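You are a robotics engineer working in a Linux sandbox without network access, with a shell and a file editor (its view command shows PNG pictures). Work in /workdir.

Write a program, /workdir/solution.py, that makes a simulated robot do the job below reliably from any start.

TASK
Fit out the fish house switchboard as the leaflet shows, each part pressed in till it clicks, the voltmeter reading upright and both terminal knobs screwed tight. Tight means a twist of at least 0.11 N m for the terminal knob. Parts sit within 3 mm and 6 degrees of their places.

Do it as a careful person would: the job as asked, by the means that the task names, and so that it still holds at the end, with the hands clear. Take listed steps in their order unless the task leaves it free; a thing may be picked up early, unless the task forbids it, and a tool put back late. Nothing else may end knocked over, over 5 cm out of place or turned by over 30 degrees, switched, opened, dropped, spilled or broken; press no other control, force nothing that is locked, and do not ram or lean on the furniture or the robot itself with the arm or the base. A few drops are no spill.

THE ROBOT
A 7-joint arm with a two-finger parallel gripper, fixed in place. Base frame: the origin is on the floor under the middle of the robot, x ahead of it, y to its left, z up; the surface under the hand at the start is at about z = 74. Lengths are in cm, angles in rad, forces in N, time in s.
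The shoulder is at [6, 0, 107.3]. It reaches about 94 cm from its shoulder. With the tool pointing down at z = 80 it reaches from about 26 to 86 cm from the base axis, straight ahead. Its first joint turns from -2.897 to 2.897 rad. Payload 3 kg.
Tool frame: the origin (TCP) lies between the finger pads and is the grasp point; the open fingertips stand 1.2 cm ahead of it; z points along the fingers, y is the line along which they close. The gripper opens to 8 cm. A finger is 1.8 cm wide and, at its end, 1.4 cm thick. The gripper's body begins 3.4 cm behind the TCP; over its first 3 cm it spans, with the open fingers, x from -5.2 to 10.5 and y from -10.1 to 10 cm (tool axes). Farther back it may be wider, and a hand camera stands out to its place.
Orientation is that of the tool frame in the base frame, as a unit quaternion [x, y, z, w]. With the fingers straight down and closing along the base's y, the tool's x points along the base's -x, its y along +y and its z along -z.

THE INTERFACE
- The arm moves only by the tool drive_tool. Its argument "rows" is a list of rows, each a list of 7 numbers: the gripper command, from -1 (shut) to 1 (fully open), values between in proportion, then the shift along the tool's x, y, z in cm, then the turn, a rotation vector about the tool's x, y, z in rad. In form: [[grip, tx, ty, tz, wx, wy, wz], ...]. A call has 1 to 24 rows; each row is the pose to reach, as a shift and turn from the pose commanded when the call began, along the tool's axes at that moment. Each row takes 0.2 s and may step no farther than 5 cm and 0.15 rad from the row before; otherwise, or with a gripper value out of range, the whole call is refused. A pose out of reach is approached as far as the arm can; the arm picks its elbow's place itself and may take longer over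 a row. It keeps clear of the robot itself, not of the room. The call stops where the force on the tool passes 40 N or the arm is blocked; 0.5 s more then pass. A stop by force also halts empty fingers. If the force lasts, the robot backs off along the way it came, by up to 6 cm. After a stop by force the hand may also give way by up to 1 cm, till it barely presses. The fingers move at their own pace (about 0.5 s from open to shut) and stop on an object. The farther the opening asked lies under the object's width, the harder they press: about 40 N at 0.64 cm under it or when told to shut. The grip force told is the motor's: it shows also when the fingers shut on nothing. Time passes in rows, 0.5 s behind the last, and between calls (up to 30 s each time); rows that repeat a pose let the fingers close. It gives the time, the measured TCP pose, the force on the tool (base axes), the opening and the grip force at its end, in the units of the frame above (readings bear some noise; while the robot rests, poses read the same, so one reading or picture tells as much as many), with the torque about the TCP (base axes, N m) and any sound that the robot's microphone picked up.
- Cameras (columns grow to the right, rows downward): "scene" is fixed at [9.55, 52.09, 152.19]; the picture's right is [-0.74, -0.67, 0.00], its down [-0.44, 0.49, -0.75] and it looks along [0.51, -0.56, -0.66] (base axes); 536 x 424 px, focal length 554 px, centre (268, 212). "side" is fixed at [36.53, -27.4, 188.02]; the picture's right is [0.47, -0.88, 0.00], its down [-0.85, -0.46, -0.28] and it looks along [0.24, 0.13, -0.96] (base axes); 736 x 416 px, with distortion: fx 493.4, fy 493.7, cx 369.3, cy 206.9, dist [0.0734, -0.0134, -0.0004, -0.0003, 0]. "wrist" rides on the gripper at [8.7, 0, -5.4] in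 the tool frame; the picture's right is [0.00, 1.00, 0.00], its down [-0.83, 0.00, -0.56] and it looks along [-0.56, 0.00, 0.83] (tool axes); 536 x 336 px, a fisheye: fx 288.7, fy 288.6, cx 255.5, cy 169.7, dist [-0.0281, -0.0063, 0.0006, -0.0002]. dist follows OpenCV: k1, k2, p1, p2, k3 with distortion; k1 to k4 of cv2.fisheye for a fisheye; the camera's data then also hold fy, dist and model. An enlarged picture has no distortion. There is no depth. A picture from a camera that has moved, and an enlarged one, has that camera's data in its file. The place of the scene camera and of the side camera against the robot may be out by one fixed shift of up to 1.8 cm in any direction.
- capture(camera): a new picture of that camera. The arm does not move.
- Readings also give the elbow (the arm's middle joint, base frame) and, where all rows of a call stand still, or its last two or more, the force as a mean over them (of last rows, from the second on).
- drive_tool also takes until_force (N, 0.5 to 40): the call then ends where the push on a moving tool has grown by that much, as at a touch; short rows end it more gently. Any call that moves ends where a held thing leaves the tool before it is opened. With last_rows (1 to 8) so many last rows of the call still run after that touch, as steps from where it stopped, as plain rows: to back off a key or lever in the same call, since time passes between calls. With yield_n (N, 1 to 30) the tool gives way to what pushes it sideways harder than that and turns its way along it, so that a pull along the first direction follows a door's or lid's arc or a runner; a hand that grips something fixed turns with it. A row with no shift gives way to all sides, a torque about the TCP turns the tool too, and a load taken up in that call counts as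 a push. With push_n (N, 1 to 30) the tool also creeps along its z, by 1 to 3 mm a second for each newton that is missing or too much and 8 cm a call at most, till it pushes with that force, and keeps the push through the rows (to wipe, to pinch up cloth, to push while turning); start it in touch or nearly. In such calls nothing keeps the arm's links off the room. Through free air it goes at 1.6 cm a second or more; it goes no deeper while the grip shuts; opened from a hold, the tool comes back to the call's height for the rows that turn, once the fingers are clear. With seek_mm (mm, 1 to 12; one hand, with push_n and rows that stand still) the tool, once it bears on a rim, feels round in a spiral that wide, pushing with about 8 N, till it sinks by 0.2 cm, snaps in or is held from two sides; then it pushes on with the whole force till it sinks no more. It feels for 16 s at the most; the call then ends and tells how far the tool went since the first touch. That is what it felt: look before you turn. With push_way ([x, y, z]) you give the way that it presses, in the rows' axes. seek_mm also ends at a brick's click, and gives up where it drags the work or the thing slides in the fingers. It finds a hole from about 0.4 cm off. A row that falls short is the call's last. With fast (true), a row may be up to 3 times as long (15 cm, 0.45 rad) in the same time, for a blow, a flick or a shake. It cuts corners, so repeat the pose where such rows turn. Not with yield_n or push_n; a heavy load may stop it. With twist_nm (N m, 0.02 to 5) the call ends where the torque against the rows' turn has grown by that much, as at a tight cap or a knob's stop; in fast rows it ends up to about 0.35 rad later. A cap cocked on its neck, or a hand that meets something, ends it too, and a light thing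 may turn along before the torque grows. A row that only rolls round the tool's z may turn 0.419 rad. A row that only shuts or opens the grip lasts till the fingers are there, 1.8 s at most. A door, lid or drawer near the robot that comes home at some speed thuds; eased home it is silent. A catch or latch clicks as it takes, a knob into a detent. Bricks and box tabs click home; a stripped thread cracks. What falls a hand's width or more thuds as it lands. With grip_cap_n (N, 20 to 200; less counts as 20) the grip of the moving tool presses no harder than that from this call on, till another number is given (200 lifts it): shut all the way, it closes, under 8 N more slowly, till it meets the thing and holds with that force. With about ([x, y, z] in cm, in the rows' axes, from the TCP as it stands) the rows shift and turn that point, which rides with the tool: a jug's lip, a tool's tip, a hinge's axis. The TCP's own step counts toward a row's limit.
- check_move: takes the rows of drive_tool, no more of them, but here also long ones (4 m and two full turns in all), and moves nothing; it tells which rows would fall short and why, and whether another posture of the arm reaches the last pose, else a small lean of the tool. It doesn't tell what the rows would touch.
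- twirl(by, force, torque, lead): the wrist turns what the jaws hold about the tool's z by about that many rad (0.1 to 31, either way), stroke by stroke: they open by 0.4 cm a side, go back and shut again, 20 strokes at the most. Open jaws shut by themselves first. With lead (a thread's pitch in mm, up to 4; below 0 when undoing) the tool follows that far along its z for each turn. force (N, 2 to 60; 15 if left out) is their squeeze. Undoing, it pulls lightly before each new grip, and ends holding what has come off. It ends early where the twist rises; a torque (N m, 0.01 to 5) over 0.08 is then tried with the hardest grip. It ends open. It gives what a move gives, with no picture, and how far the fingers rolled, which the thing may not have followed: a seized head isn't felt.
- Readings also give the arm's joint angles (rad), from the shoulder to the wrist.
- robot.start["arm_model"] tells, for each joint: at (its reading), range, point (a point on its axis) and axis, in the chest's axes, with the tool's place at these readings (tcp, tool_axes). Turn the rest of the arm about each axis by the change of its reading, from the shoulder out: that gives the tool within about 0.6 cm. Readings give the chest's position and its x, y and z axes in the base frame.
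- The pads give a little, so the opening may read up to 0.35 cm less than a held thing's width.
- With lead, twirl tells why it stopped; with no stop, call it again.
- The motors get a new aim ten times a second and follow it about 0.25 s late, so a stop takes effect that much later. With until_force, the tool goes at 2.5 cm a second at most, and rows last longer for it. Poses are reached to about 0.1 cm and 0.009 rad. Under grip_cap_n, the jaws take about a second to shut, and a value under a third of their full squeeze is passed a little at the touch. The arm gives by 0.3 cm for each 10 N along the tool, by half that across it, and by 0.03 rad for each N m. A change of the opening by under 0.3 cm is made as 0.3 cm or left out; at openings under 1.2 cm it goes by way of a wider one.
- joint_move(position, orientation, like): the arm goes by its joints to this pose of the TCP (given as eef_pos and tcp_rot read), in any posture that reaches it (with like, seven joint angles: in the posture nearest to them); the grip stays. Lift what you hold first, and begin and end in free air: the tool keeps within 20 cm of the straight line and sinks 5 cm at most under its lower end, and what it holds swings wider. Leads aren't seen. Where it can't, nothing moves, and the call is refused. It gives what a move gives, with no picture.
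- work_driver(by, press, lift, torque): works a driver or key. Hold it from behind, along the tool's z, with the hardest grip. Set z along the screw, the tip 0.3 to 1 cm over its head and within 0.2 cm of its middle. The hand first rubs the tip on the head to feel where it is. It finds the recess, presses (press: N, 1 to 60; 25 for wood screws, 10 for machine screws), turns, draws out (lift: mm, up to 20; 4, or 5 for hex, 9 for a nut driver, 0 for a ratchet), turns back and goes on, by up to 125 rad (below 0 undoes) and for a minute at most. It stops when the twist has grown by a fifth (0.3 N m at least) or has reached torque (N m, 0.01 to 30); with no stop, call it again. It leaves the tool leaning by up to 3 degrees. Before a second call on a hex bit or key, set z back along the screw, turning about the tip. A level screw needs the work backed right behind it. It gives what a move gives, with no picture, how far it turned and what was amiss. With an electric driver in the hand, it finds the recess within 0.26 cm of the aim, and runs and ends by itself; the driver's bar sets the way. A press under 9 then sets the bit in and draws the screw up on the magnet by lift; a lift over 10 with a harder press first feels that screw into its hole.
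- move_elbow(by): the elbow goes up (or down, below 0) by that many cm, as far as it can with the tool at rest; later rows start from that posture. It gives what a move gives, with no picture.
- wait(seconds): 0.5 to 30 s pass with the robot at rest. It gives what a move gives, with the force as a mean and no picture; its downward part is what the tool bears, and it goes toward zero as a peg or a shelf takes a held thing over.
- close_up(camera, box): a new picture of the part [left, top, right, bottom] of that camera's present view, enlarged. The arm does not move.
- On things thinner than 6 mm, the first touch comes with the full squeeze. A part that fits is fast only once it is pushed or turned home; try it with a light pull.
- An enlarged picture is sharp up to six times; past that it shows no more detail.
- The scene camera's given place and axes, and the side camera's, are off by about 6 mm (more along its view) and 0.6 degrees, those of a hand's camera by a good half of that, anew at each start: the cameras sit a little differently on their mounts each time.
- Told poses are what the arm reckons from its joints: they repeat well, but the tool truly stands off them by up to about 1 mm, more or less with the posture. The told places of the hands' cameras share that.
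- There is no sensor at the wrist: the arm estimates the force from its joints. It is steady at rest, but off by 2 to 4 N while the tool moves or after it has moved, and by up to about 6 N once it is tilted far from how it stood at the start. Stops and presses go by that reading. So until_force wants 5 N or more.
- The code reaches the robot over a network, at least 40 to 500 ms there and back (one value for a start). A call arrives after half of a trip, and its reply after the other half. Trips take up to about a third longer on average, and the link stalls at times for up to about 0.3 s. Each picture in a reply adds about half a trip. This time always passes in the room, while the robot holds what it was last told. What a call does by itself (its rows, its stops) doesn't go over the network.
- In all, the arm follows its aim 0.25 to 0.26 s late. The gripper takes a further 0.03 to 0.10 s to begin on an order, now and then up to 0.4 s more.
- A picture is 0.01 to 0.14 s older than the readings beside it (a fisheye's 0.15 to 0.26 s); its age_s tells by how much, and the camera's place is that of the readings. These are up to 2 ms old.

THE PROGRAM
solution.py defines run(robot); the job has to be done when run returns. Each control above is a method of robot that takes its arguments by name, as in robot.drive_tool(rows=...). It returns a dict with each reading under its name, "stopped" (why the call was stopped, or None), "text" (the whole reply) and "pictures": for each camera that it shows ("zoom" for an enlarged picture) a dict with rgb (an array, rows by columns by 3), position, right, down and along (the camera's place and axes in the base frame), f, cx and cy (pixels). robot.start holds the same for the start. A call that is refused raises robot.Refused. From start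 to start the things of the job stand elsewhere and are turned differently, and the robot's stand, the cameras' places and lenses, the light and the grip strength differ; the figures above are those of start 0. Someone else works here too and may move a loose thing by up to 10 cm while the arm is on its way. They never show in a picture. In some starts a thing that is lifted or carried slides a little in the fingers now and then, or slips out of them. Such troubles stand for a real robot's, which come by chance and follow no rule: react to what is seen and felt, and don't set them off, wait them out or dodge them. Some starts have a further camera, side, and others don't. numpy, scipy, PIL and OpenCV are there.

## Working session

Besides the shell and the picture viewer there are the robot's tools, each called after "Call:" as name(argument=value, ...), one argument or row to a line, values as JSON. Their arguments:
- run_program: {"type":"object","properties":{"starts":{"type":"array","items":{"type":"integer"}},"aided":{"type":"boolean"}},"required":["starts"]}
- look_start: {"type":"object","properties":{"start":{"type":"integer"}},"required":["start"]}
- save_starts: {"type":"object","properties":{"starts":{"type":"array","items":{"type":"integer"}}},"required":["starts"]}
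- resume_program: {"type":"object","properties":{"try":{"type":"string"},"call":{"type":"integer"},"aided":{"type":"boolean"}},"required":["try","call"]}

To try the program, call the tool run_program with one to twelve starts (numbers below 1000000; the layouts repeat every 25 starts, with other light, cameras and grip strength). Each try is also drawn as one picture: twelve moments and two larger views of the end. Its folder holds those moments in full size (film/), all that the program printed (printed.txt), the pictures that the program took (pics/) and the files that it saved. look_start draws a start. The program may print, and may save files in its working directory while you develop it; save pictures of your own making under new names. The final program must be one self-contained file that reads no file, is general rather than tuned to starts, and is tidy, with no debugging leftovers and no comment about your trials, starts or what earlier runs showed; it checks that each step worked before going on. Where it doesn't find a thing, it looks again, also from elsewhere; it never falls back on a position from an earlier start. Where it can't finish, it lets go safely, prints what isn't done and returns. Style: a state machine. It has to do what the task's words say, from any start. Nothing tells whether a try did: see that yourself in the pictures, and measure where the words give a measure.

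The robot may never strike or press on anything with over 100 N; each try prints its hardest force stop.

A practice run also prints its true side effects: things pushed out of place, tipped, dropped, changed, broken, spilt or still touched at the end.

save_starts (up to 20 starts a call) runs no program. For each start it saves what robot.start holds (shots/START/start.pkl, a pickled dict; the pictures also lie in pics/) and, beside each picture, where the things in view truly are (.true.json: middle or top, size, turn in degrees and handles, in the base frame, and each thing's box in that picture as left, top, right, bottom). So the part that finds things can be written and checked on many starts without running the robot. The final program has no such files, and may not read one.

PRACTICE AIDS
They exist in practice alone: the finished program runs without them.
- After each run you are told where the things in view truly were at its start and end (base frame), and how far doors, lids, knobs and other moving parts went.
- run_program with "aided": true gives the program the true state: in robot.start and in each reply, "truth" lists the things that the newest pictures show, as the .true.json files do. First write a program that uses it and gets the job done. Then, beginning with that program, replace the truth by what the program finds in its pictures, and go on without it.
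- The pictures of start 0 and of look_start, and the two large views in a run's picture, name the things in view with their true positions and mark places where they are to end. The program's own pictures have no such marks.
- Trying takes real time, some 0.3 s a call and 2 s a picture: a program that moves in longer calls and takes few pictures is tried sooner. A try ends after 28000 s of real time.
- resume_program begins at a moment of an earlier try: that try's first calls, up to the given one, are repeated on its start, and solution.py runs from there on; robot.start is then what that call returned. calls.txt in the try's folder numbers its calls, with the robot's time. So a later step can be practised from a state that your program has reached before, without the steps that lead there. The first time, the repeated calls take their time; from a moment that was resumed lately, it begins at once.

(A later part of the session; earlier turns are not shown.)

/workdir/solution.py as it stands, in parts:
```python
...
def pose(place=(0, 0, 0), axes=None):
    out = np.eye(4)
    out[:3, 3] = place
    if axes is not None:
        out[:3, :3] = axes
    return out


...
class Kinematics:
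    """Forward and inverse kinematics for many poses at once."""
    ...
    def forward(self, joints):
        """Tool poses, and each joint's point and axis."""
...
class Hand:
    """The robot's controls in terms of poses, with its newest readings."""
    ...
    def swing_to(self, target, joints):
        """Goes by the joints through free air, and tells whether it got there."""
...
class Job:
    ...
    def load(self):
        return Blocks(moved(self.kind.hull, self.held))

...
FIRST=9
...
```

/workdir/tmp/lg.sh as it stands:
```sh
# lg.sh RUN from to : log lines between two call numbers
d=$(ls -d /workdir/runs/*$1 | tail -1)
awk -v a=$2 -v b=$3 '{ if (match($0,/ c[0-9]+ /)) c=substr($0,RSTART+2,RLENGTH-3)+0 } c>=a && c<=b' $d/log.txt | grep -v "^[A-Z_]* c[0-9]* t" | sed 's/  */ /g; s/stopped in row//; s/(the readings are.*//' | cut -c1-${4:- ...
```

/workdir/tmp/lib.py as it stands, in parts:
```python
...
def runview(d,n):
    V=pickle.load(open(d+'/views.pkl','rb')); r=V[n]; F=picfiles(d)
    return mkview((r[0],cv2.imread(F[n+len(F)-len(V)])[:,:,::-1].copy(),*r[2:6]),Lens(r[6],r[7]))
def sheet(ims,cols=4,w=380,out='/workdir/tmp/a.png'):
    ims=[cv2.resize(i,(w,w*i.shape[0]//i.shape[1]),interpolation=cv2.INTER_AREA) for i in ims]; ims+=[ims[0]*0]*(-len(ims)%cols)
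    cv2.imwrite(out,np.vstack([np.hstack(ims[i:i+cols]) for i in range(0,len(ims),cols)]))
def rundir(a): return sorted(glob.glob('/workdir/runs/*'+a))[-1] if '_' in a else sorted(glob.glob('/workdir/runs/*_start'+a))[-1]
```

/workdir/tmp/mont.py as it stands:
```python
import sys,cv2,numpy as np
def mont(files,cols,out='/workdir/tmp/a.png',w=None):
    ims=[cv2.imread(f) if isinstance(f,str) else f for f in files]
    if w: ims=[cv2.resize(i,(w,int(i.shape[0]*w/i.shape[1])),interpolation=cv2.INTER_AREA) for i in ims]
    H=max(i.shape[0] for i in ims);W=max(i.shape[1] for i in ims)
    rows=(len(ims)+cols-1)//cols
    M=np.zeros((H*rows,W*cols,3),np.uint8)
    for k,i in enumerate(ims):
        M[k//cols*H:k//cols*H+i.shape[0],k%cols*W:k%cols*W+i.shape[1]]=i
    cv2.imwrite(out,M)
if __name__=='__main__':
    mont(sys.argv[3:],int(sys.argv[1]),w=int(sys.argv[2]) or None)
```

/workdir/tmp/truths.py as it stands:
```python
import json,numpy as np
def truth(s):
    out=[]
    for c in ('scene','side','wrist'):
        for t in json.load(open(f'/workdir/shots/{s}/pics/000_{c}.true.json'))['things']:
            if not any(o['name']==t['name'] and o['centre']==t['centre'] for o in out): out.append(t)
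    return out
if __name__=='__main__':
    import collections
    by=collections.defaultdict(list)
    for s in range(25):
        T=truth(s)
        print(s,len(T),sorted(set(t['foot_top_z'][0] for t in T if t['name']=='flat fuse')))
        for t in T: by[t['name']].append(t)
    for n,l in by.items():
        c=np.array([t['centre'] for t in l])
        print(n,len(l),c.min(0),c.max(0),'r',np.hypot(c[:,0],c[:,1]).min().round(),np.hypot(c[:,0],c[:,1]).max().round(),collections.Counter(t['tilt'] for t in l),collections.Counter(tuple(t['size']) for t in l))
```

```bash
cd /workdir; grep -h "REFUSED" runs/022*/log.txt | cut -c1-330 | sort | uniq -c | head; echo; sh tmp/lg.sh 022_start1 365 400
```

```text
      1    REFUSED joint_move it found no way there; nothing moved {'position': [38.965781440328804, 29.762300192462725, 84.78385330422076], 'like': [0.6957267770140351, 0.14357908714800202, 0.0018783659791036479, 2.594794693260785, 1.7392345576814399, 0.4760926401948358, -2.4637025727193613], 'orientation': [-0.6514573633273585, 0.6850
      1    REFUSED joint_move it found no way there; nothing moved {'position': [38.96801302317626, 29.752115207358052, 84.79459996014009], 'like': [0.6917681617223166, 0.1434661435672621, 0.0018414996765145164, 2.595041955308021, 1.7260336524080013, 0.4835256260060686, -2.4641362271608838], 'orientation': [-0.6551276518262548, 0.681086
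      1    REFUSED joint_move it found no way there; nothing moved {'position': [38.97080748716157, 29.75091299206967, 84.79580060000087], 'like': [0.6887981220620198, 0.14379881461454427, 0.0018094313040645806, 2.5947342870164904, 1.710894274768704, 0.48922767587311133, -2.4623383019796043], 'orientation': [-0.6591109187069387, 0.67723
      1    REFUSED joint_move it found no way there; nothing moved {'position': [40.02847024339139, 39.62886725904529, 84.86080865188774], 'like': [0.8599275989418097, 0.2911719631822049, 0.004412438397688594, 2.3733024902228954, 1.755191826152352, 0.39489259775825575, -2.321145567632502], 'orientation': [-0.6533253930867146, 0.68318016
      1    REFUSED joint_move it found no way there; nothing moved {'position': [40.03411720583335, 39.686001815953695, 84.80352298526606], 'like': [0.856913448465948, 0.2934768007362166, 0.004494732586744562, 2.371948066437848, 1.7392648122947023, 0.4032845790787355, -2.3206826995343293], 'orientation': [-0.6582548843004341, 0.67832495
      1    REFUSED joint_move it found no way there; nothing moved {'position': [40.03463104521488, 39.629997009385875, 84.85904964724617], 'like': [0.8546594746663113, 0.2911013613518203, 0.00449479947772045, 2.3740624808372583, 1.7246308596924205, 0.40692801804570794, -2.3153702794046827], 'orientation': [-0.6612148068473139, 0.675795
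      1    REFUSED joint_move it found no way there; nothing moved {'position': [40.0355007248087, 39.65140892354559, 84.83832443918276], 'like': [0.8537198638721621, 0.29195718200877435, 0.004517900059178464, 2.3735215979430433, 1.7268745975968707, 0.40967715561400475, -2.3195709366855066], 'orientation': [-0.6615073682839954, 0.674987
      1    REFUSED joint_move it found no way there; nothing moved {'position': [40.037628844992035, 39.61569564775031, 84.87361708260147], 'like': [0.8511006699919086, 0.2904691590603663, 0.0045415661872630275, 2.3749262109823968, 1.7112155553262802, 0.41462706975519614, -2.315196530788153], 'orientation': [-0.6650509519731574, 0.67176
      1    REFUSED joint_move it found no way there; nothing moved {'position': [40.041415633272955, 39.620694641347185, 84.8682187080706], 'like': [0.8482406740304487, 0.2907404557007773, 0.004607310873965877, 2.374905591190572, 1.6925681210684573, 0.42114268190175275, -2.3111164564433015], 'orientation': [0.6697333885602222, -0.667409
      1    REFUSED joint_move it found no way there; nothing moved {'position': [40.04426646639751, 39.63188837758418, 84.86725948578173], 'like': [0.8467883243156104, 0.29100584814029035, 0.0046630558392867965, 2.374587980842442, 1.674357756447279, 0.4245910753362452, -2.3041990276428352], 'orientation': [0.6737268321915415, -0.6641111

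 c365 t476 rows 1 at [63.1 36.97 75.59] err [-0.01 -0.03 -0.04] 0.1 F [-1.5 1.2 -0.8] w 3.46 
 c366 t477 rows 2 at [63.08 36.96 80.98] err [-0.03 -0.04 -0.01] 0.2 F [-2.3 0.9 -0.6] w 3.46 
 c367 t478 rows 1 at [63.09 36.93 84.98] err [-0.02 -0.07 -0.01] 0.2 F [-2.3 0.1 -0.5] w 3.46 
 c368 t480 swing at [63.08 38.39 84.95] err [-0.02 0.03 -0.04] q [ 0.6 0.9 0. 1.3 0.1 1.3 -1.3] dq 0.03 w 3.46 
 c369 t482 swing at [63.16 39.7 85.03] err [ 0.08 -0.01 0.04] q [ 0.5 0.7 0. 1.8 0.8 0.6 -1.7] dq 0.04 w 3.46 
 c370 t483 rows 1 at [63.03 39.73 81.74] err [-0.05 0.02 -0.04] 0.2 F [ 1.5 -1.5 0.9] w 3.46 
 c371 t486 rows 5u at [63.11 39.7 76.88] err [ 0.03 -0.01 -0.03] 0.2 F [ 1. -1.7 1.4] w 3.46 
 c372 t487 rows 3 at [63.14 39.73 76.6 ] err [0.06 0.02 0.24] 0.2 F [ 0. -2.5 6.8] w 3.46 
 c373 t488 rows 1 at [63.14 39.72 76.6 ] err [0.06 0.01 0. ] 0.2 F [ 1.3 -2.2 2.2] w 3.46 
 c374 t489 rows 1 at [63.14 39.72 76.59] err [ 0.06 0.01 -0.01] 0.2 F [ 1.2 -2.2 1.9] w 4.75 
 c375 t490 rows 1 at [63.04 39.68 79.37] err [-0.04 -0.03 -0.02] 0.2 F [ 1.4 -1.9 3.1] w 4.75 
 >> 6 green rocker [63.07 40. 75.63] sl0 y93 -> board [58.01 19.51 78.38] tilt -0 width 2.44
 c376 t491 rows 1 at [63.06 39.67 81.36] err [-0.02 -0.04 -0.03] 0.1 F [ 2.5 -1. 1.7] w 3.74 
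 c377 t493 swing at [63.07 40.03 81.42] err [0. 0.03 0.03] q [ 0.6 0.8 -0. 1.6 0. 0.8 -2.6] dq 0.02 w 3.74 
 c378 t494 rows 1 at [63.08 40.04 80.4 ] err [0.01 0.04 0.03] 0.3 F [ 0.3 -1.9 1.3] w 3.74 
 c380 look v55 [63.07 40. 75.63] 3.9594003334146315
 look_again green rocker [63.07 40. 75.63] sl0 y93 -> green rocker [63.17 40.12 75.64] sl0 y93 0.97
 c381 t496 rows 1 at [63.18 40.14 80.34] err [ 0.01 0.02 -0.03] 0.1 F [-0.1 -0.9 1.4] w 3.74 
 c382 t498 rows 4u at [63.18 40.17 77.38] err [0.01 0.05 0.04] 0.2 F [ 0. -1.4 2.2] w 3.74 
 c383 t499 rows 1 at [63.17 40.16 77.37] err [-0. 0.04 0.03] 0.2 F [ 0. -1.3 2.1] w 2.41 
 c384 t500 rows 2 at [63.13 40.11 82.56] err [-0.04 -0.01 0.03] 0.1 F [ 0.8 -0.9 -1. ] w 2.41 
 c385 t501 rows 1 at [63.12 40.1 84.46] err [-0.05 -0.02 -0.07] 0.2 F [-0.3 -0.8 0.2] w 2.41 
 c386 t503 swing at [57.98 19.51 84.53] err [-0.03 0. -0. ] q [ 0.4 0.4 0. 2.2 0. 0.6 -2.8] dq 0.01 w 2.41 
 c387 t504 rows 1 at [58.03 19.53 82.71] err [0.02 0.02 0.05] 0.2 F [ 1.3 0.4 -0.3] w 2.41 
 c389 look v56 [58.01 19.51 79.79] 4.4594003334146315
 in hand [ 0.02 -0.04 0.02] [-0.02 0.48 -0.14] 0.94
 board fit [-0.01 -0.01 -0.01] 0.00 0.88 len 25 [63.96 7.98 78.16]
 c390 t507 rows 7 at [58.01 19.45 81.3 ] err [ 0.02 -0.01 0.03] 0.2 F [-1.3 -1.7 1.9] w 2.41 
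 c391 t508 rows 3 at [58.04 19.45 80.94] err [0.07 0.02 0.29] 0.1 F [ 0.5 -1.8 6. ] w 2.41 
 c392 t509 rows 2 at [58.07 19.45 80.56] err [0.09 0.05 0.27] 0.1 F [ 1.6 -0.5 4. ] w 2.41 
 c393 t510 rows 2 at [58.08 19.43 80.42] err [0.08 0.04 0.51] 0.2 F [-0.9 -1.6 11.1] w 2.41 M [ 0.18 -0.03 0.13] 
 c394 t511 rows 1 at [58.08 19.43 80.42] err [0.09 0.06 0.65] 0.1 F [-2.1 -2. 13.2] w 2.41 M [0.17 0. 0.15] 
 c395 t513 rows 7 at [58.1 19.51 81.53] err [ 0.11 -0.11 0.26] 0.1 F [ 0.6 -5. 4.3] w 2.41 
 c396 t514 rows 2 at [58.05 19.45 81.12] err [ 0.05 -0.09 0.24] 0.1 F [-0.4 -4. 6.2] w 2.41 
 c397 t516 rows 2 at [58.06 19.44 80.74] err [ 0.06 -0.03 0.27] 0.1 F [-0.9 -3. 6.9] w 2.41 
 c398 t516 rows 2 at [58.06 19.43 80.48] err [0.08 0.01 0.39] 0.1 F [-2. -0.9 7.5] w 2.41 
 c399 t517 rows 1 at [58.05 19.43 80.45] err [0.1 0.02 0.62] 0.2 F [-2.1 -2.1 11.7] w 2.41 M [ 0.08 -0.19 -0.11] 
 c400 t520 rows 7 at [57.98 19.4 81.36] err [-0.01 0.1 0.09] 0.2 F [0.8 3.3 0.6] w 2.41 
```

```bash
cd /workdir && cut -c1-700 tmp/o1.txt | grep -E "FAIL|NOROUTE|LOOP|Counter" | sed -E 's/ [A-Za-z0-9~.]*bo\.//g'
```

```text
2 n=41 cpu 22 max 1.6 FAIL green rocker [(array([-11.,  14.]), 83)] 
3 n=42 cpu 24 max 1.5 FAIL relay [(array([-29.,  21.]), 89)] 
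8 n=40 cpu 21 max 1.5 NOROUTE
10 n=42 cpu 30 max 6.0 FAIL voltmeter [(array([-26.,  29.]), 89)] 
12 n=41 cpu 26 max 6.3 FAIL voltmeter [(array([-30.,  26.]), 88)] 
19 n=43 cpu 23 max 1.0 NOROUTE
20 n=35 cpu 22 max 1.8 FAIL blue fuse [(array([-0., 14.]), 81)]  FAIL relay [(array([-9., 14.]), 84)] 
Counter({(2, 1, 1): 1212, (2, 0, 0): 595, (2, 0, 1): 212, (2, 1, 0): 51, (3, 1, 1): 27, (3, 0, 0): 9})
```

```bash
cd /workdir && for s in 1 8 5 19; do echo == $s; grep -E "probe ->|>> .*board" runs/022_start$s/log.txt | sed 's/  */ /g' | cut -c1-110 | awk '/>>/{n=$3" "$4} /probe/{print n,$0}' | head -12; done; grep -B7 "press ->" runs/022_start8/log.txt | sed 's/  */ /g; s/stopped in row//; s/(the readings are.*//' | cut -c1-150
```

```text
== 1
voltmeter [67.06  probe -> True [0.04 0. 0.2 ]
USB charger  probe -> True [-0.01 -0.03 0.21]
power outlet  probe -> True [-0.01 -0. 0.21]
lamp [59.06  probe -> True [-0. -0. 0.2]
relay [43.03  probe -> True [-0.01 0.04 0.54]
relay [43.04  probe -> True [-0.02 0.03 0.54]
green rocker  probe -> False [ 0.17 -0.32 2.08]
green rocker  probe -> False [ 0.18 -0.27 2.14]
green rocker  probe -> False [ 0.08 -0.31 2.01]
green rocker  probe -> False [ 0.21 -0.28 2.16]
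green rocker  probe -> False [ 0.08 -0.28 1.91]
== 8
voltmeter [67.  probe -> True [-0.01 0.1 0.18]
USB charger  probe -> True [0.01 0.06 0.21]
power outlet  probe -> True [0.08 0.04 0.21]
lamp [63.  probe -> True [0.07 0.04 0.2 ]
relay [51.  probe -> True [ 0.03 -0.05 0.51]
relay [59.  probe -> True [ 0.02 -0.02 0.55]
green rocker  probe -> False [ 0.11 -0.32 1.92]
green rocker  probe -> True [0.01 0.03 0.49]
blue rocker  probe -> False [ 0.12 -0.3 2.06]
blue rocker  probe -> False [ 0.12 -0.24 2. ]
blue rocker  probe -> False [ 0.15 -0.27 2.1 ]
blue rocker  probe -> False [ 0.07 -0.24 1.93]
== 5
voltmeter [48.62  probe -> True [-0.02 0. 0.19]
USB charger  probe -> True [-0.02 -0.02 0.13]
power outlet  probe -> True [-0. 0.02 0.2 ]
lamp [58.96  probe -> True [ 0.01 -0.02 0.19]
relay [34.97  probe -> True [-0.01 -0.02 0.53]
== 19
voltmeter [52.03  probe -> True [-0.01 -0.02 0.22]
USB charger  probe -> True [-0.02 -0.02 0.21]
power outlet  probe -> True [ 0.01 -0.01 0.19]
lamp [48.05  probe -> True [-0.1 0.02 0.26]
PRESS c84 t118 cpu31
 c85 t120 rows 2 at [69.91 19.51 79.96] err [ 0. -0.01 0.59] 0.1 F [-5.6 -2.8 12.4] w 3.46 M [0.09 0.04 0.1 ] 
 c86 t121 rows 2 at [69.91 19.51 79.94] err [0.15 0.06 0.97] 0.3 F [-4.7 -2.4 18.4] w 3.46 M [0.14 0. 0.13] 
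 c87 t122 rows 2 at [69.87 19.49 79.86] err [0.26 0.12 1.24] 0.2 F [-2.8 -1.1 22.4] w 3.46 M [0.01 0.16 0.18] snap 
 c88 t123 rows 1 at [69.87 19.48 79.86] err [0.26 0.11 0. ] 0.2 F [ 9.9 2.1 -2.3] w 3.46 
 c89 t124 rows 1 at [69.87 19.49 79.86] err [0.26 0.12 0. ] 0.2 F [ 1.4 -1. 0.4] w 4.45 
 c90 t125 rows 1 at [69.53 19.4 82.35] err [-0.08 0.03 -0.01] 0.2 F [ 0.8 1.9 -0.8] w 4.45 
 press -> CHECK
--
 c109 t150 rows 2 at [69.87 13.85 80.02] err [ 0.02 -0.01 0.58] 0.1 F [-3.1 -0.6 8.8] w 3.46 M [0.04 0.04 0.03] 
 c110 t151 rows 2 at [69.87 13.84 80.01] err [ 0.1 -0. 0.97] 0.2 F [-4.7 -1.5 15.9] w 3.46 M [0.02 0.11 0.01] 
 c111 t152 rows 2 at [69.86 13.84 80. ] err [0.22 0.03 1.31] 0.3 F [-4.2 -0.9 22.3] w 3.46 M [0. 0.13 0.05] 
 c112 t153 rows 2 at [69.81 13.81 79.89] err [0.31 0.04 1.55] 0.5 F [-1.8 -1.7 25.5] w 3.46 M [0.14 0.25 0.13] snap 
 c113 t154 rows 1 at [69.81 13.81 79.89] err [0.31 0.04 0. ] 0.5 F [13.4 1.8 -4.9] w 3.46 
 c114 t156 rows 1 at [69.81 13.81 79.89] err [0.31 0.04 0. ] 0.5 F [ 2.7 -0.8 -1.2] w 4.45 
 c115 t157 rows 1 at [69.39 13.75 82.36] err [-0.11 -0.02 -0.03] 0.1 F [ 0.4 -0.7 -2.9] w 4.45 
 press -> CHECK
--
PRESS c134 t181 cpu32
 c135 t182 rows 1 at [69.83 8.06 79.99] err [0. 0. 0.6] 0.3 F [-5.3 -0.7 9.3] w 3.46 M [-0.06 0.07 0.1 ] 
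 c136 t183 rows 2 at [69.83 8.06 79.98] err [0.14 0.02 0.99] 0.2 F [-4.4 0.2 14.2] w 3.46 M [-0.03 0.06 0.1 ] 
 c137 t184 rows 2 at [69.77 8.07 79.86] err [0.23 0.03 1.22] 0.5 F [-1.2 -1.9 19.1] w 3.46 M [-0.01 0.11 0.14] snap 
 c138 t185 rows 1 at [69.77 8.08 79.86] err [0.23 0.04 0. ] 0.4 F [ 7.5 0.4 -4.2] w 3.46 
 c139 t186 rows 1 at [69.77 8.07 79.86] err [0.23 0.03 0. ] 0.4 F [ 0.6 -0.2 -2. ] w 4.45 
 c140 t187 rows 1 at [69.52 8.03 82.28] err [-0.02 -0.01 -0.08] 0.4 F [ 2.5 0.6 -0.8] w 4.45 
 press -> CHECK
--
PRESS c190 t258 cpu35
 c191 t259 rows 2 at [64.06 8.14 79.94] err [0.01 0.01 0.55] 0.2 F [-3.1 -1. 9.2] w 3.46 M [0. 0.09 0.08] 
 c192 t260 rows 2 at [64.07 8.12 79.94] err [0.1 0.02 0.95] 0.3 F [-3.5 -0.6 16.5] w 3.46 M [0.03 0.11 0.08] 
 c193 t262 rows 2 at [64.03 8.13 79.83] err [0.17 0.05 1.19] 0.2 F [-5.8 0.2 24.1] w 3.46 M [-0.06 0.2 0.08] snap 
 c194 t262 rows 1 at [64.03 8.12 79.83] err [0.17 0.04 0. ] 0.2 F [ 8.2 1.3 -3. ] w 3.46 
 c195 t264 rows 1 at [64.03 8.12 79.83] err [0.17 0.04 0. ] 0.2 F [ 1.8 0.5 -0.7] w 4.45 
 c196 t265 rows 1 at [63.83 8.06 83.44] err [-0.03 -0.02 0.01] 0.2 F [ 0.5 -2.2 -1.7] w 4.45 
 press -> CHECK
--
 c229 t313 rows 1 at [64.02 19.52 82.29] err [0.01 0. 0.56] 0.2 F [-4.4 -0.1 11.3] w 2.7 M [-0.27 0.03 0.04] 
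 c230 t314 rows 2 at [64.04 19.51 82.18] err [ 0.15 -0.01 0.85] 0.1 F [-5. 0. 16.4] w 2.7 M [-0.34 -0.02 0.08] 
 c231 t315 rows 2 at [63.99 19.48 81.93] err [ 0.25 -0.04 0.95] 0.4 F [ 0.2 -0.3 17.6] w 2.7 M [-0.21 0.06 0.25] 
 c232 t316 rows 2 at [64.01 19.49 81.83] err [ 0.33 -0.02 1.2 ] 0.3 F [-1.8 -1.7 23.3] w 2.7 M [-0.24 0.14 0.23] snap 
 c233 t317 rows 1 at [64.01 19.49 81.83] err [ 0.33 -0.02 0. ] 0.3 F [ 8.6 1.7 -1.8] w 2.7 
 c234 t319 rows 1 at [64.01 19.49 81.83] err [ 0.33 -0.02 0. ] 0.3 F [-0.5 0.9 0.4] w 3.72 
 c235 t320 rows 1 at [63.65 19.5 85.86] err [-0.03 -0.01 0.03] 0.2 F [ 1.7 -0.9 -2.2] w 3.72 
 press -> CHECK
--
 c282 t394 rows 1 at [64.01 13.77 82.37] err [0. 0. 0.6] 0.1 F [-2.7 -0.9 10.1] w 2.7 M [0.02 0.38 0.16] 
 c283 t395 rows 2 at [64.02 13.75 82.28] err [0.08 0. 0.91] 0.1 F [-3.9 -2.3 15.8] w 2.7 M [0.05 0.23 0.16] 
 c284 t396 rows 2 at [64.02 13.74 82.2 ] err [0.19 0.05 1.18] 0.3 F [-2.6 -1.8 20.3] w 2.7 M [-0.01 0.29 0.16] 
 c285 t397 rows 2 at [64.01 13.73 81.83] err [0.28 0.1 1.16] 0.5 F [-2.3 -0.1 20.8] w 2.7 M [0.08 0.15 0.09] snap 
 c286 t398 rows 1 at [64.01 13.73 81.82] err [ 0.28 0.1 -0.01] 0.5 F [ 8.6 2.5 -4.1] w 2.7 
 c287 t400 rows 1 at [64.01 13.73 81.82] err [ 0.28 0.1 -0.01] 0.5 F [ 1.1 -0.1 -1.8] w 3.72 
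 c288 t401 rows 1 at [63.7 13.68 85.88] err [-0.03 0.05 0.05] 0.1 F [-0.2 -0.4 -1.4] w 3.72 
 press -> CHECK
--
PRESS c443 t606 cpu43
 c444 t607 rows 1 at [57.94 19.54 80.32] err [0. 0.01 0.6 ] 0.1 F [-2.3 -0.6 13.8] w 2.39 M [-0.14 0.19 0. ] 
 c445 t608 rows 2 at [57.96 19.51 80.06] err [ 0.08 -0. 0.74] 0.3 F [-0.6 -0.5 13.3] w 2.39 M [ 0.08 -0.07 0.23] 
 c446 t609 rows 2 at [57.97 19.51 80.01] err [0.13 0.01 1.04] 0.2 F [-3.8 -1.3 20.3] w 2.39 M [0. 0.07 0.25] snap 
 c447 t610 rows 1 at [57.97 19.51 80.01] err [0.13 0.01 0. ] 0.2 F [ 4.8 2. -2.2] w 2.39 
 c448 t611 rows 1 at [57.96 19.52 80. ] err [ 0.12 0.02 -0.01] 0.1 F [ 0.6 0.2 -1.2] w 3.31 
 c449 t612 rows 1 at [57.84 19.46 82.82] err [-0. -0.04 0.02] 0.2 F [ 0.1 0.4 -1.7] w 3.31 
 press -> CHECK
```

```bash
cd /workdir && sh tmp/lg.sh 022_start5 262 300 260; echo ....;  sh tmp/lg.sh 022_start5 376 412 200
```

```text
 c262 t327 rows 1 at [71.39 47.88 80.55] err [-0.01 0.04 0.01] 0.1 F [ 1.7 -1.2 -0.1] w 4.13 
 c263 t330 rows 6u at [71.37 47.85 75.57] err [-0.03 0.01 0.05] 0.1 F [-0.7 -0.2 0.5] w 4.13 
 c264 t330 rows 1 at [71.36 47.85 75.55] err [-0.04 0.01 0.03] 0.1 F [-0.7 -0.2 0.4] w 2.8 
 c265 t332 rows 2 at [71.41 47.86 80.77] err [ 0.01 0.02 -0. ] 0.2 F [-0.7 0.5 0. ] w 2.8 
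 c266 t335 swing at [38.97 28.51 80.79] err [ 0.02 -0.06 0.02] q [ 0.8 0.3 -0. 2.6 1.1 0.2 -1.8] dq 0.06 w 2.8 
 c267 t338 rows 5u at [38.98 28.59 75.79] err [ 0.03 0.02 -0.01] 0.3 F [-0.6 -0.1 -1.6] w 2.8 
 c268 t339 rows 3 at [38.97 28.58 75.57] err [0.02 0.01 0.32] 0.1 F [-1.7 2.7 7.6] w 2.8 
 c269 t340 rows 1 at [38.97 28.57 75.57] err [0.02 0. 0. ] 0.2 F [-1. 1.9 1.1] w 2.8 
 c270 t341 rows 1 at [38.97 28.57 75.57] err [0.02 0. 0. ] 0.2 F [-0.9 2.1 0.7] w 4.09 
 c271 t342 rows 1 at [38.96 28.58 79.55] err [ 0.01 0.01 -0.02] 0.2 F [-0.3 0.6 -2.3] w 4.09 
 >> 5 relay [38.98 29.99 75.28] sl90 y-91 -> bench [38.98 29.99 74.98] tilt 52 width 2.8
 c272 t343 rows 1 at [38.91 28.54 83.54] err [-0.04 -0.03 -0.03] 0.3 F [-1.3 0.5 0. ] w 4.09 
 c273 t346 swing at [38.98 28.43 83.59] err [ 0.03 -0.04 0.02] q [ 0.6 0.2 -0. 2.6 1.9 0.8 0.4] dq 0.03 w 4.09 
 c274 t347 rows 1 at [38.98 28.5 80.61] err [0.03 0.03 0.01] 0.2 F [-3.1 1.6 0.9] w 4.09 
 c276 look v48 [38.98 29.99 75.28] 4.17581763205193
 look_again relay [38.98 29.99 75.28] sl90 y-91 -> relay [38.97 30.09 75.3 ] sl90 y-92 0.88
 c277 t349 rows 1 at [38.95 28.64 80.64] err [0.02 0.07 0.04] 0.2 F [-2.9 1.2 -2. ] w 4.09 
 c278 t352 rows 6u at [38.99 28.61 75.57] err [0.06 0.04 0.02] 0.1 F [-2.4 2.7 -0.4] w 4.09 
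 c279 t353 rows 1 at [38.98 28.59 75.58] err [0.05 0.02 0.03] 0.2 F [-3. 1.6 -0.5] w 2.8 
 c280 t354 rows 2 at [38.92 28.58 80.81] err [-0.01 0.01 -0.02] 0.1 F [-1.7 2.5 -1. ] w 0.0 STOP  2: the held thing left the tool; the commanded pose is now the measured one
 c281 t355 rows 1 at [38.92 28.58 80.81] err [0. 0. 0.] 0.2 F [-1.7 2.5 -1. ] w 8.01 
 c282 t358 swing at [40.01 23.01 95.6 ] err [ 0.01 -0.01 0.03] q [ 0.5 -0.3 0. 2.7 0.7 0.7 1.3] dq 0.03 w 8.01 
 c284 look v49
 c285 look v50 [39.11 29.42 74.95] 3.8701370747395987
 recognise at [39.11 29.42 74.95] -> relay [39.07 29.7 75.36] sl90 y-92
 >> 5 relay [39.07 29.7 75.36] sl90 y-92 -> bench [38.98 29.99 74.98] tilt 52 width 2.8
 c286 t361 rows 1 at [40.02 23.03 95.59] err [0.02 0.01 0.02] 0.2 F [-1.7 1.2 -1.4] w 4.09 
 c287 t364 swing at [39.04 28.18 80.64] err [0.01 0. 0.04] q [ 0.5 0.3 -0. 2.6 1.9 0.8 0.3] dq 0.01 w 4.09 
 c289 look v51 [39.07 29.7 75.36] 4.17581763205193
 look_again relay [39.07 29.7 75.36] sl90 y-92 -> relay [39.04 29.69 75.37] sl90 y-92 0.91
 c290 t366 rows 1 at [39.03 28.18 80.64] err [0.04 0.01 0.04] 0.5 F [-1.6 1.8 0.5] w 4.09 
 c291 t368 rows 5u at [39.02 28.23 75.61] err [ 0.03 0.06 -0.01] 0.2 F [-1.2 1.8 0. ] w 4.09 
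 c292 t369 rows 1 at [39.02 28.23 75.61] err [ 0.03 0.06 -0.01] 0.2 F [-1.2 1.8 0. ] w 2.8 
 c293 t370 rows 2 at [38.94 28.14 80.83] err [-0.05 -0.03 0.03] 0.3 F [-1.7 3.9 -2.8] w 2.8 
 c294 t371 rows 1 at [38.94 28.22 84.85] err [-0.05 0.05 0.05] 0.2 F [-1. 2. -1.] w 2.8 
 REFUSED joint_move it found no way there; nothing moved {'position': [38.97080748716157, 29.75091299206967, 84.79580060000087], 'like': [0.6887981220620198, 0.14379881461454427, 0.0018094313040645806, 2.5947342870164904, 1.710894274768704, 0.48922767587311133
 c295 t376 rows 20u at [39.05 28.29 75.61] err [0.11 0.07 0.51] 0.1 F [-0.5 1.3 -0.2] w 2.8 STOP  20: the force on the tool changed by as much as was asked; the commanded pose now lies on the row's line, as far along as the tool got
 c296 t377 rows 1 at [38.97 28.21 75.6 ] err [-0.08 -0.08 -0.01] 0.1 F [-1. 1.9 -0.9] w 4.09 
 c297 t378 rows 1 at [38.95 28.19 79.6 ] err [-0.1 -0.1 -0.01] 0.1 F [-1.9 1.9 -2.2] w 4.09 
 c298 t379 rows 1 at [38.99 28.14 81.61] err [-0.06 -0.15 0. ] 0.0 F [-0.6 1.7 -1. ] w 8.01 
 c299 t382 swing at [39.98 22.63 95.59] err [-0.01 0.01 0.02] q [ 0.5 -0.3 -0. 2.7 0.7 0.7 1.3] dq 0.00 w 8.01 
....
 c376 t485 rows 1 at [39.16 41.94 81.28] err [-0.02 -0.05 -0.05] 0.2 F [-1.6 1.9 -3.5] w 4.09 
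 >> 5 relay [38.96 41.99 75.67] sl0 y180 -> board [63.97 23.83 79.55] tilt 0 width 2.8
 c377 t486 rows 1 at [39.16 41.93 82.39] err [-0.02 -0.06 0.04] 0.2 F [-0.3 1.7 -3.7] w 4.09 
 c378 t488 swing at [38.98 42.02 82.36] err [0.02 0.03 0.01] q [ 0.9 0.4 0. 2.3 -0. 0.5 -2.2] dq 0.02 w 4.09 
 c379 t489 rows 1 at [38.97 42.04 80.4 ] err [0.01 0.05 0.05] 0.2 F [-2.4 0. -0.2] w 4.09 
 c381 look v65 [38.96 41.99 75.67] 4.17581763205193
 look_again relay [38.96 41.99 75.67] sl0 y180 -> relay [39.07 42.04 75.7 ] sl0 y180 0.93
 c382 t491 rows 1 at [39.03 42.09 80.37] err [-0.04 0.04 0.02] 0.2 F [-2.2 0.7 -0.1] w 4.09 
 c383 t493 rows 4u at [39.11 42.09 77.17] err [0.04 0.04 0.02] 0.2 F [0. 1.9 1.5] w 4.09 
 c384 t494 rows 1 at [39.1 42.08 77.16] err [0.03 0.03 0.01] 0.2 F [-0.1 1.9 1.5] w 2.73 
 c385 t495 rows 2 at [39.1 42.05 82.39] err [ 0.03 0. -0.02] 0.1 F [-1.3 1.4 -1.1] w 2.69 
 c386 t496 rows 2 at [39. 42.02 89.4 ] err [-0.07 -0.03 -0.01] 0.2 F [-0.8 -0.2 -1.7] w 2.66 
 c387 t499 swing at [64.04 23.75 89.42] err [ 0.07 -0.05 0.01] q [ 0.4 0.5 0. 1.9 -0. 0.8 -1.2] dq 0.01 w 2.66 
 c388 t500 rows 2 at [63.99 23.81 83.76] err [0.02 0.01 0.05] 0.3 F [0.1 0.3 0.9] w 2.66 
 c390 look v66 [63.97 23.83 80.5 ] 4.67581763205193
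 in hand [-0.02 -0.03 -0.04] [ 0.09 2.03 -0.15] 0.24
 c391 t502 rows 1 at [63.94 23.77 86.15] err [-0.03 -0.03 -0.06] 0.3 F [-0.8 0.5 -1.7] w 2.66 
 c392 t503 rows 1 at [63.96 23.77 88.71] err [-0.01 -0.03 0. ] 0.3 F [-1.6 0.9 -0.4] w 2.66 
 c393 t505 swing at [47. 26.05 82.42] err [-0.01 0.05 0.01] q [ 0.5 0.3 0. 2.4 -0. 0.4 -2.6] dq 0.02 w 2.66 
 c394 t508 rows 5u at [47.12 26.03 78.65] err [0.11 0.03 1.18] 0.4 F [-2.6 -0.5 1.4] w 2.66 STOP  5: the force on the tool changed by as much as was asked; the commanded pose now lies on the row's lin
 c395 t509 rows 1 at [46.98 25.97 82.42] err [-0.14 -0.06 0. ] 0.0 F [-1.2 -0.9 -0.8] w 2.66 
 c396 t510 rows 1 at [46.99 26.05 84.89] err [-0.13 0.02 -0.03] 0.0 F [ 0.2 0. -0.3] w 2.66 
 c397 t512 swing at [55.01 42.08 82.45] err [0.02 0.07 0.04] q [ 0.7 0.6 0. 1.8 -0. 0.7 -2.4] dq 0.02 w 2.66 
 c398 t514 rows 5u at [55.06 42.08 78.63] err [0.07 0.07 1.16] 0.2 F [-0.2 1. 2.1] w 2.66 STOP  5: the force on the tool changed by as much as was asked; the commanded pose now lies on the row's line,
 c399 t515 rows 1 at [54.95 41.94 82.25] err [-0.11 -0.14 -0.16] 0.2 F [-1.6 0.3 -1.2] w 2.66 
 c400 t516 rows 1 at [54.98 41.96 84.88] err [-0.08 -0.12 -0.03] 0.0 F [ 0.1 0.6 -1.8] w 2.66 
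 c401 t518 swing at [38.98 37.99 82.44] err [-0.01 -0. 0.03] q [ 0.8 0.3 0. 2.4 -0. 0.4 -2.3] dq 0.05 w 2.66 
 c402 t520 rows 5u at [39.04 38.03 78.6 ] err [0.05 0.04 1.16] 0.2 F [-2.9 1.1 0.2] w 2.66 STOP  5: the force on the tool changed by as much as was asked; the commanded pose now lies on the row's line
 c403 t521 rows 1 at [39.01 38.05 82.39] err [-0.03 0.02 -0.02] 0.1 F [-0.1 -0.2 -2.2] w 2.66 
 c404 t522 rows 1 at [39.01 37.99 84.88] err [-0.03 -0.04 -0.03] 0.2 F [ 0.1 0.7 -1.7] w 2.66 
 c405 t524 swing at [38.93 54.01 82.39] err [-0.04 0.02 -0.02] q [ 1. 0.6 0. 1.9 -0. 0.7 -2.1] dq 0.03 w 2.66 
 c406 t526 rows 5u at [39. 54.06 78.6 ] err [0.03 0.07 1.17] 0.2 F [ 0.4 -0.8 -0.2] w 2.66 STOP  5: the force on the tool changed by as much as was asked; the commanded pose now lies on the row's line
 c407 t527 rows 1 at [38.96 54.01 82.34] err [-0.04 -0.05 -0.07] 0.1 F [-0.1 0.4 -2.1] w 2.66 
 c408 t530 rows 12u at [39.01 54.1 78.59] err [0.05 0.09 1.88] 0.1 F [-0.6 -1.7 2.4] w 2.66 STOP  11: the force on the tool changed by as much as was asked; the commanded pose now lies on the row's li
 c409 t531 rows 1 at [38.97 54.05 78.57] err [-0.04 -0.05 -0.02] 0.0 F [-0.2 -1.5 1. ] w 4.06 
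 c410 t532 rows 1 at [39. 54.03 82.58] err [-0.01 -0.07 -0.01] 0.1 F [-0.6 2.8 -0.8] w 4.06 
 c411 t533 rows 1 at [39. 54.05 82.59] err [-0.01 -0.05 0. ] 0.0 F [-0.7 2.9 -0.7] w 7.98 
 c412 t535 swing at [ 43.48 21.34 101.57] err [ 0.01 -0.04 0.04] q [ 0.6 -0.3 0. 2.6 -0.6 0.8 -1.5] dq 0.01 w 7.98 
```

```bash
cd /workdir/tmp && cat pv.py; python - <<'EOF'
from lib import *
ims=[runview(rundir('022_start5'),n).raw[:,:,::-1] for n in (65,66,48,49)]+[runview(rundir('022_start1'),n).raw[:,:,::-1] for n in (55,56)]
sheet(ims,3,420)
EOF
grep -n "look v" ../runs/022_start8/log.txt | sed -n 50,58p
```

```text
from lib import *
d=rundir(sys.argv[1]); ims=[]
for n in map(int,sys.argv[2:]):
    im=runview(d,n).raw[:,:,::-1].copy(); cv2.putText(im,str(n),(5,30),0,1,(0,255,255),2); ims.append(im)
sheet(ims,min(4,len(ims)),380 if len(ims)>2 else 536)
430:   c297 look v49
431:   c298 look v50 [72.25 45.13 75.04] 3.8884642332950947
439:   c302 look v51 [72.37 44.93 75.25] 3.9594003334146315
460:   c317 look v52 [55.   36.04 75.26] 3.9594003334146315
483:   c334 look v53 [55.   36.04 75.7 ] 3.9594003334146315
495:   c343 look v54 [57.99 19.54 79.86] 4.4594003334146315
575:   c414 look v55 [51.   28.04 75.69] 3.9594003334146315
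587:   c423 look v56 [57.99 19.54 79.86] 4.4594003334146315
627:   c454 look v57 [35.16 38.58 75.24] 3.9594003334146315
```

View /workdir/tmp/a.png

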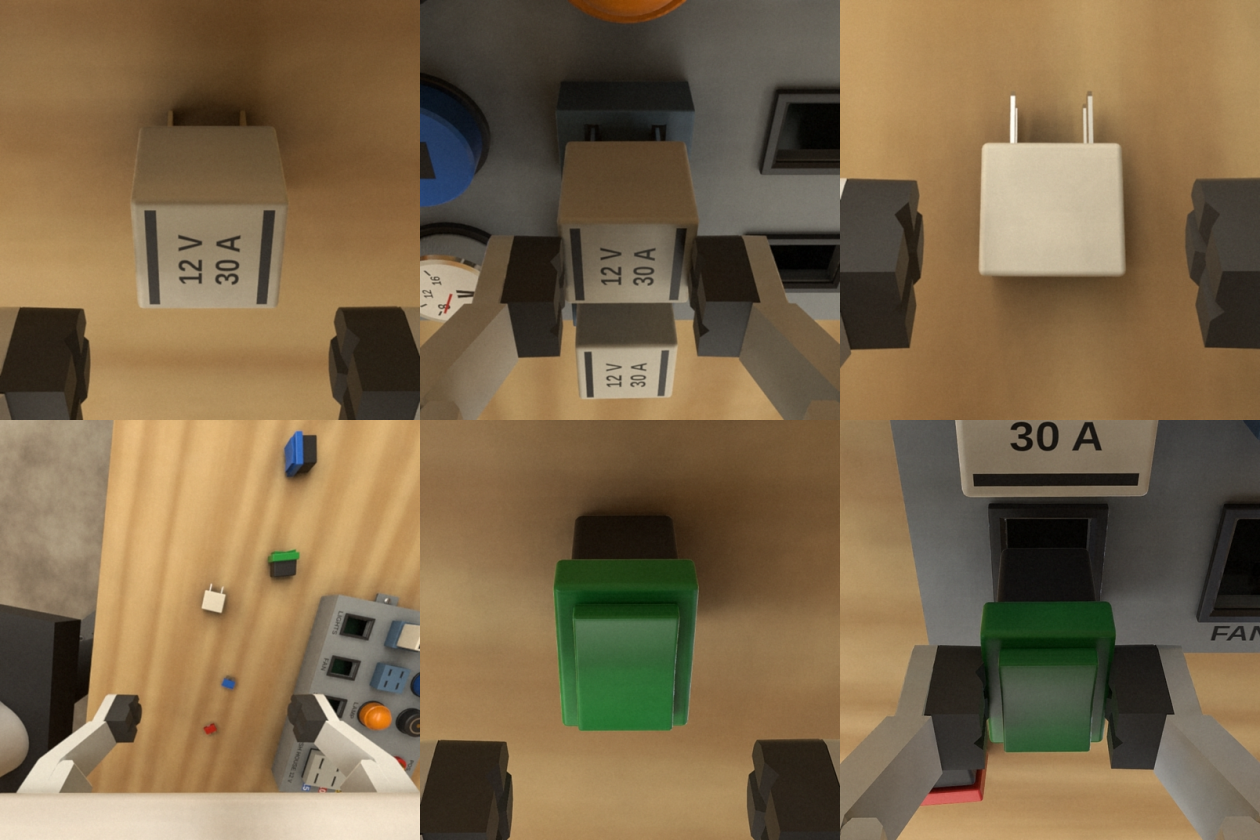

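```bash
cd /workdir && sh tmp/lg.sh 022_start8 343 360 150; sh tmp/lg.sh 022_start8 423 444 150;  sh tmp/lg.sh 022_start8 286 297 250
```

```text
 c343 look v54 [57.99 19.54 79.86] 4.4594003334146315
 in hand [ 0.05 -0.02 0.02] [ 0.05 0.16 -0.07] 0.93
 board fit [ 0.02 -0. -0.03] -0.01 0.94 len 22 [64. 8.04 78.22]
 c344 t479 rows 7 at [58.02 19.52 81.31] err [0.03 0.01 0.03] 0.3 F [ 1.5 0.9 -1.4] w 2.39 
 c345 t480 rows 3 at [58.06 19.51 80.88] err [ 0.05 -0.02 0.22] 0.3 F [ 0.9 -0.2 2.7] w 2.39 
 c346 t481 rows 2 at [58.07 19.52 80.49] err [ 0.05 -0.01 0.26] 0.3 F [1.4 0.1 4.5] w 2.39 
 c347 t482 rows 2 at [58.12 19.53 80.33] err [0.07 0. 0.49] 0.3 F [-1.1 -0.6 9.5] w 2.39 M [-0.07 0.23 0.16] 
 c348 t483 rows 1 at [58.11 19.53 80.32] err [0.08 0.01 0.64] 0.3 F [-1. -1.6 12.6] w 2.39 M [-0.1 0.23 0.16] 
 c349 t485 rows 7 at [57.98 19.53 81.3 ] err [-0.01 -0.14 0.02] 0.1 F [ 1.7 -2.5 -1.8] w 2.39 
 c350 t486 rows 3 at [58.04 19.53 80.85] err [ 0.03 -0.1 0.2 ] 0.3 F [ 2.9 -4.2 2.1] w 2.39 
 c351 t488 rows 2 at [58.07 19.53 80.47] err [ 0.01 -0.04 0.27] 0.2 F [ 0.8 -2.9 6.5] w 2.39 
 c352 t489 rows 2 at [58.07 19.51 80.35] err [-0. -0.01 0.53] 0.2 F [-1.6 -3.5 11.2] w 2.39 M [-0.01 0.36 0.08] 
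 c353 t490 rows 1 at [58.07 19.51 80.34] err [0.02 0.05 0.64] 0.3 F [-1.5 -2. 13. ] w 2.39 M [0.04 0.37 0.11] 
 c354 t492 rows 7 at [57.94 19.49 81.35] err [-0.05 0.14 0.07] 0.4 F [ 1.5 2.2 -0.8] w 2.39 
 c355 t493 rows 2 at [58.01 19.51 80.92] err [0. 0.12 0.22] 0.5 F [0.6 2.6 3.4] w 2.39 
 c356 t494 rows 2 at [58.02 19.52 80.53] err [0. 0.09 0.26] 0.5 F [0.9 2.6 3.1] w 2.39 
 c357 t495 rows 2 at [58.03 19.52 80.35] err [-0. 0.05 0.47] 0.3 F [-3.6 -1.8 11.7] w 2.39 M [0.06 0.22 0.12] 
 c358 t496 rows 1 at [58.02 19.52 80.35] err [0.04 0.08 0.65] 0.4 F [-2.7 0. 12.1] w 2.39 M [0.08 0.16 0.12] 
 c359 t498 rows 7 at [57.9 19.51 81.36] err [ 0.07 -0. 0.08] 0.3 F [ 5.7 0.5 -1.9] w 2.39 
 c360 t499 rows 2 at [57.92 19.53 80.84] err [0. 0.01 0.13] 0.3 F [ 2.5 -1.9 1.3] w 2.39 
 c423 look v56 [57.99 19.54 79.86] 4.4594003334146315
 in hand [ 0.09 -0.02 0.04] [-0. 0.13 -0.03] 0.91
 board fit [ 0.04 0. -0.03] -0.00 0.94 len 22 [64.03 8.04 78.22]
 c424 t582 rows 7 at [58.02 19.52 81.32] err [ 0.05 -0. -0.01] 0.2 F [ 2.6 -0.1 -1.5] w 2.39 
 c425 t584 rows 3 at [58.05 19.53 80.88] err [0.04 0.01 0.21] 0.1 F [ 1.9 -0.5 2.6] w 2.39 
 c426 t585 rows 2 at [58.08 19.54 80.55] err [0.04 0.03 0.32] 0.1 F [ 0.1 -0.4 5.5] w 2.39 
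 c427 t586 rows 2 at [58.08 19.53 80.43] err [0.04 0.02 0.53] 0.3 F [-1.7 1.4 10.9] w 2.39 M [-0.04 0.16 0.16] 
 c428 t587 rows 1 at [58.08 19.54 80.42] err [0.07 0.01 0.64] 0.2 F [-1.2 -1.2 12.7] w 2.39 M [-0.08 0.12 0.17] 
 c429 t589 rows 7 at [57.99 19.54 81.33] err [ 0.02 -0.14 0. ] 0.2 F [ 0.6 -3.2 -1.5] w 2.39 
 c430 t590 rows 3 at [58. 19.55 80.89] err [ 0.02 -0.08 0.21] 0.2 F [ 0.8 -3.1 2.2] w 2.39 
 c431 t591 rows 2 at [58.02 19.55 80.54] err [ 0.03 -0.03 0.3 ] 0.1 F [ 1.8 -2.6 4.8] w 2.39 
 c432 t592 rows 2 at [58.03 19.53 80.4 ] err [ 0.01 -0.01 0.51] 0.1 F [-1.8 -2.2 9.9] w 2.39 M [-0.12 0.2 0.02] 
 c433 t593 rows 1 at [58.03 19.53 80.4 ] err [0.04 0.03 0.65] 0.1 F [-3.1 -2.5 12.7] w 2.39 M [-0.13 0.24 0.04] 
 c434 t595 rows 7 at [57.97 19.5 81.42] err [0. 0.14 0.09] 0.2 F [ 1.7 2.8 -1.2] w 2.39 
 c435 t596 rows 2 at [58.02 19.51 80.97] err [0.03 0.1 0.2 ] 0.2 F [-1.3 3.6 3.5] w 2.39 
 c436 t598 rows 2 at [58. 19.54 80.55] err [0.03 0.08 0.23] 0.3 F [-0.1 1. 4.9] w 2.39 
 c437 t599 rows 2 at [58.01 19.52 80.4 ] err [0.04 0.04 0.5 ] 0.3 F [-2.4 0.8 12.4] w 2.39 M [0.19 0.19 0.14] 
 c438 t600 rows 1 at [58.01 19.52 80.4 ] err [0.08 0.03 0.65] 0.3 F [-0.1 0.3 11.7] w 2.39 M [0.18 0.14 0.13] 
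 c439 t602 rows 7 at [57.85 19.54 81.41] err [0.04 0.02 0.08] 0.2 F [ 5. -3.1 -1.6] w 2.39 
 c440 t603 rows 2 at [57.9 19.52 80.95] err [0.01 0.05 0.19] 0.3 F [2.5 0.5 2.1] w 2.39 
 c441 t604 rows 2 at [57.94 19.52 80.55] err [0.01 0.04 0.25] 0.1 F [1.2 0.7 5.3] w 2.39 
 c442 t605 rows 2 at [57.93 19.53 80.35] err [-0.02 0.04 0.45] 0.1 F [-0.6 -0.2 10.5] w 2.39 M [-0.12 0.15 0. ] 
 c443 t606 rows 1 at [57.94 19.53 80.32] err [0. 0.04 0.62] 0.1 F [-2.4 -0.7 13.8] w 2.39 M [-0.15 0.21 0.02] 
 probe -> True [0.01 0.03 0.49]
 c444 t607 rows 1 at [57.94 19.54 80.32] err [0. 0.01 0.6 ] 0.1 F [-2.3 -0.6 13.8] w 2.39 M [-0.14 0.19 0. ] 
 c286 t398 rows 1 at [64.01 13.73 81.82] err [ 0.28 0.1 -0.01] 0.5 F [ 8.6 2.5 -4.1] w 2.7 
 c287 t400 rows 1 at [64.01 13.73 81.82] err [ 0.28 0.1 -0.01] 0.5 F [ 1.1 -0.1 -1.8] w 3.72 
 c288 t401 rows 1 at [63.7 13.68 85.88] err [-0.03 0.05 0.05] 0.1 F [-0.2 -0.4 -1.4] w 3.72 
 press -> CHECK
 >> 6 green rocker [74.33 36.97 75.24] sl83 y76 -> bench [59.08 32.37 75.3 ] tilt 0 width 3.47
 c289 t402 rows 1 at [63.72 13.64 85.85] err [-0.01 0.01 0.02] 0.1 F [-1. 0.1 -1.9] w 4.83 
 c290 t405 swing at [74.52 37.79 82.44] err [-0.01 0. -0. ] q [ 0.5 1.1 0. 1. -0. 1.1 -0.8] dq 0.01 w 4.83 
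 c291 t406 rows 1 at [74.52 37.81 80.53] err [-0.01 0.02 0.09] 0.3 F [ 0.6 0.4 -1.7] w 4.83 
 c293 look v48 [74.33 36.97 75.24] 3.9594003334146315
 recognise at [74.33 36.97 75.24] -> None
 look_again green rocker [74.33 36.97 75.24] sl83 y76 -> None 0.00
 c294 t409 rows 1 at [74.52 37.8 80.41] err [-0.01 0.01 -0.03] 0.3 F [-0.3 0. -1.9] w 8.02 
 c295 t410 swing at [71.61 42. 95.67] err [-0.02 0.04 0.01] q [ 0.7 1. 0. 0.8 -0.4 1.4 -1.3] dq 0.01 w 8.02 
 c297 look v49
```

```bash
cd /workdir
cat > exp/e14.py <<'EOF'

np.set_printoptions(precision=2,suppress=True,linewidth=200)
def run(robot):
    hand=Hand(robot)
    def go(q):
        q=np.array(q,float); T=hand.arm.forward(q[None])[0][0]
        try: hand.swing_to(T,q)
        except robot.Refused as e: return 'R' if 'no way' in str(e) else 'X:'+str(e)[:60]
        return '.' if np.abs(hand.joints-q).max()<0.15 else '~%.1f'%np.abs(hand.joints-q).max()
    for q2,q4 in ((-0.1,2.6),(0.2,1.8)):
      for q5 in (0,1.0,1.8,-1.0,-1.8):
        for q6 in (0.25,0.5,0.75):
            out=[go([0.3,q2,0,q4,q5,q6,q7]) for q7 in np.arange(1.7,-3.4,-0.5)]
            print(q4,q5,q6,' '.join(out),'z %.0f'%hand.pose[2,3],flush=True)
            if 'R' not in out and q6<0.6: 
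                print('   back',go([0.3,q2,0,q4,q5,q6,1.7])); break
EOF
cat src/*.py exp/e14.py > solution.py; python -c "
exec(open('solution.py').read())
import pickle
s=pickle.load(open('shots/5/start.pkl','rb'))
k=Kinematics(s)
for q2,q4 in ((-0.1,2.6),(0.2,1.8)):
  for q5 in (0,1,1.8,-1.8):
    for q6 in (.25,.75): print(q4,q5,q6,k.forward(np.array([[0.3,q2,0,q4,q5,q6,0]]))[0][0][:3,3])
print(k.low,k.high)
"
```

```text
2.6 0 0.25 [54.41 14.97 97.97]
2.6 0 0.75 [45.32 12.15 92.21]
2.6 1 0.25 [54.06 11.85 97.03]
2.6 1 0.75 [46.11 19.15 94.32]
2.6 1.8 0.25 [52.19 10.8  95.46]
2.6 1.8 0.75 [50.31 21.51 97.84]
2.6 -1.8 0.25 [50.22 17.15 95.46]
2.6 -1.8 0.75 [54.72  7.25 97.83]
1.8 0 0.25 [ 77.03  21.96 121.99]
1.8 0 0.75 [ 71.68  20.31 112.37]
1.8 1 0.25 [ 77.25  19.02 120.57]
1.8 1 0.75 [ 71.17  26.9  115.58]
1.8 1.8 0.25 [ 76.34  18.27 118.19]
1.8 1.8 0.75 [ 73.21  28.59 120.93]
1.8 -1.8 0.25 [ 74.38  24.62 118.18]
1.8 -1.8 0.75 [ 77.62  14.33 120.92]
[-2.86 -1.73 -2.86  0.1  -2.86 -0.58 -3.65] [2.86 1.73 2.86 3.04 2.86 3.12 2.08]
```

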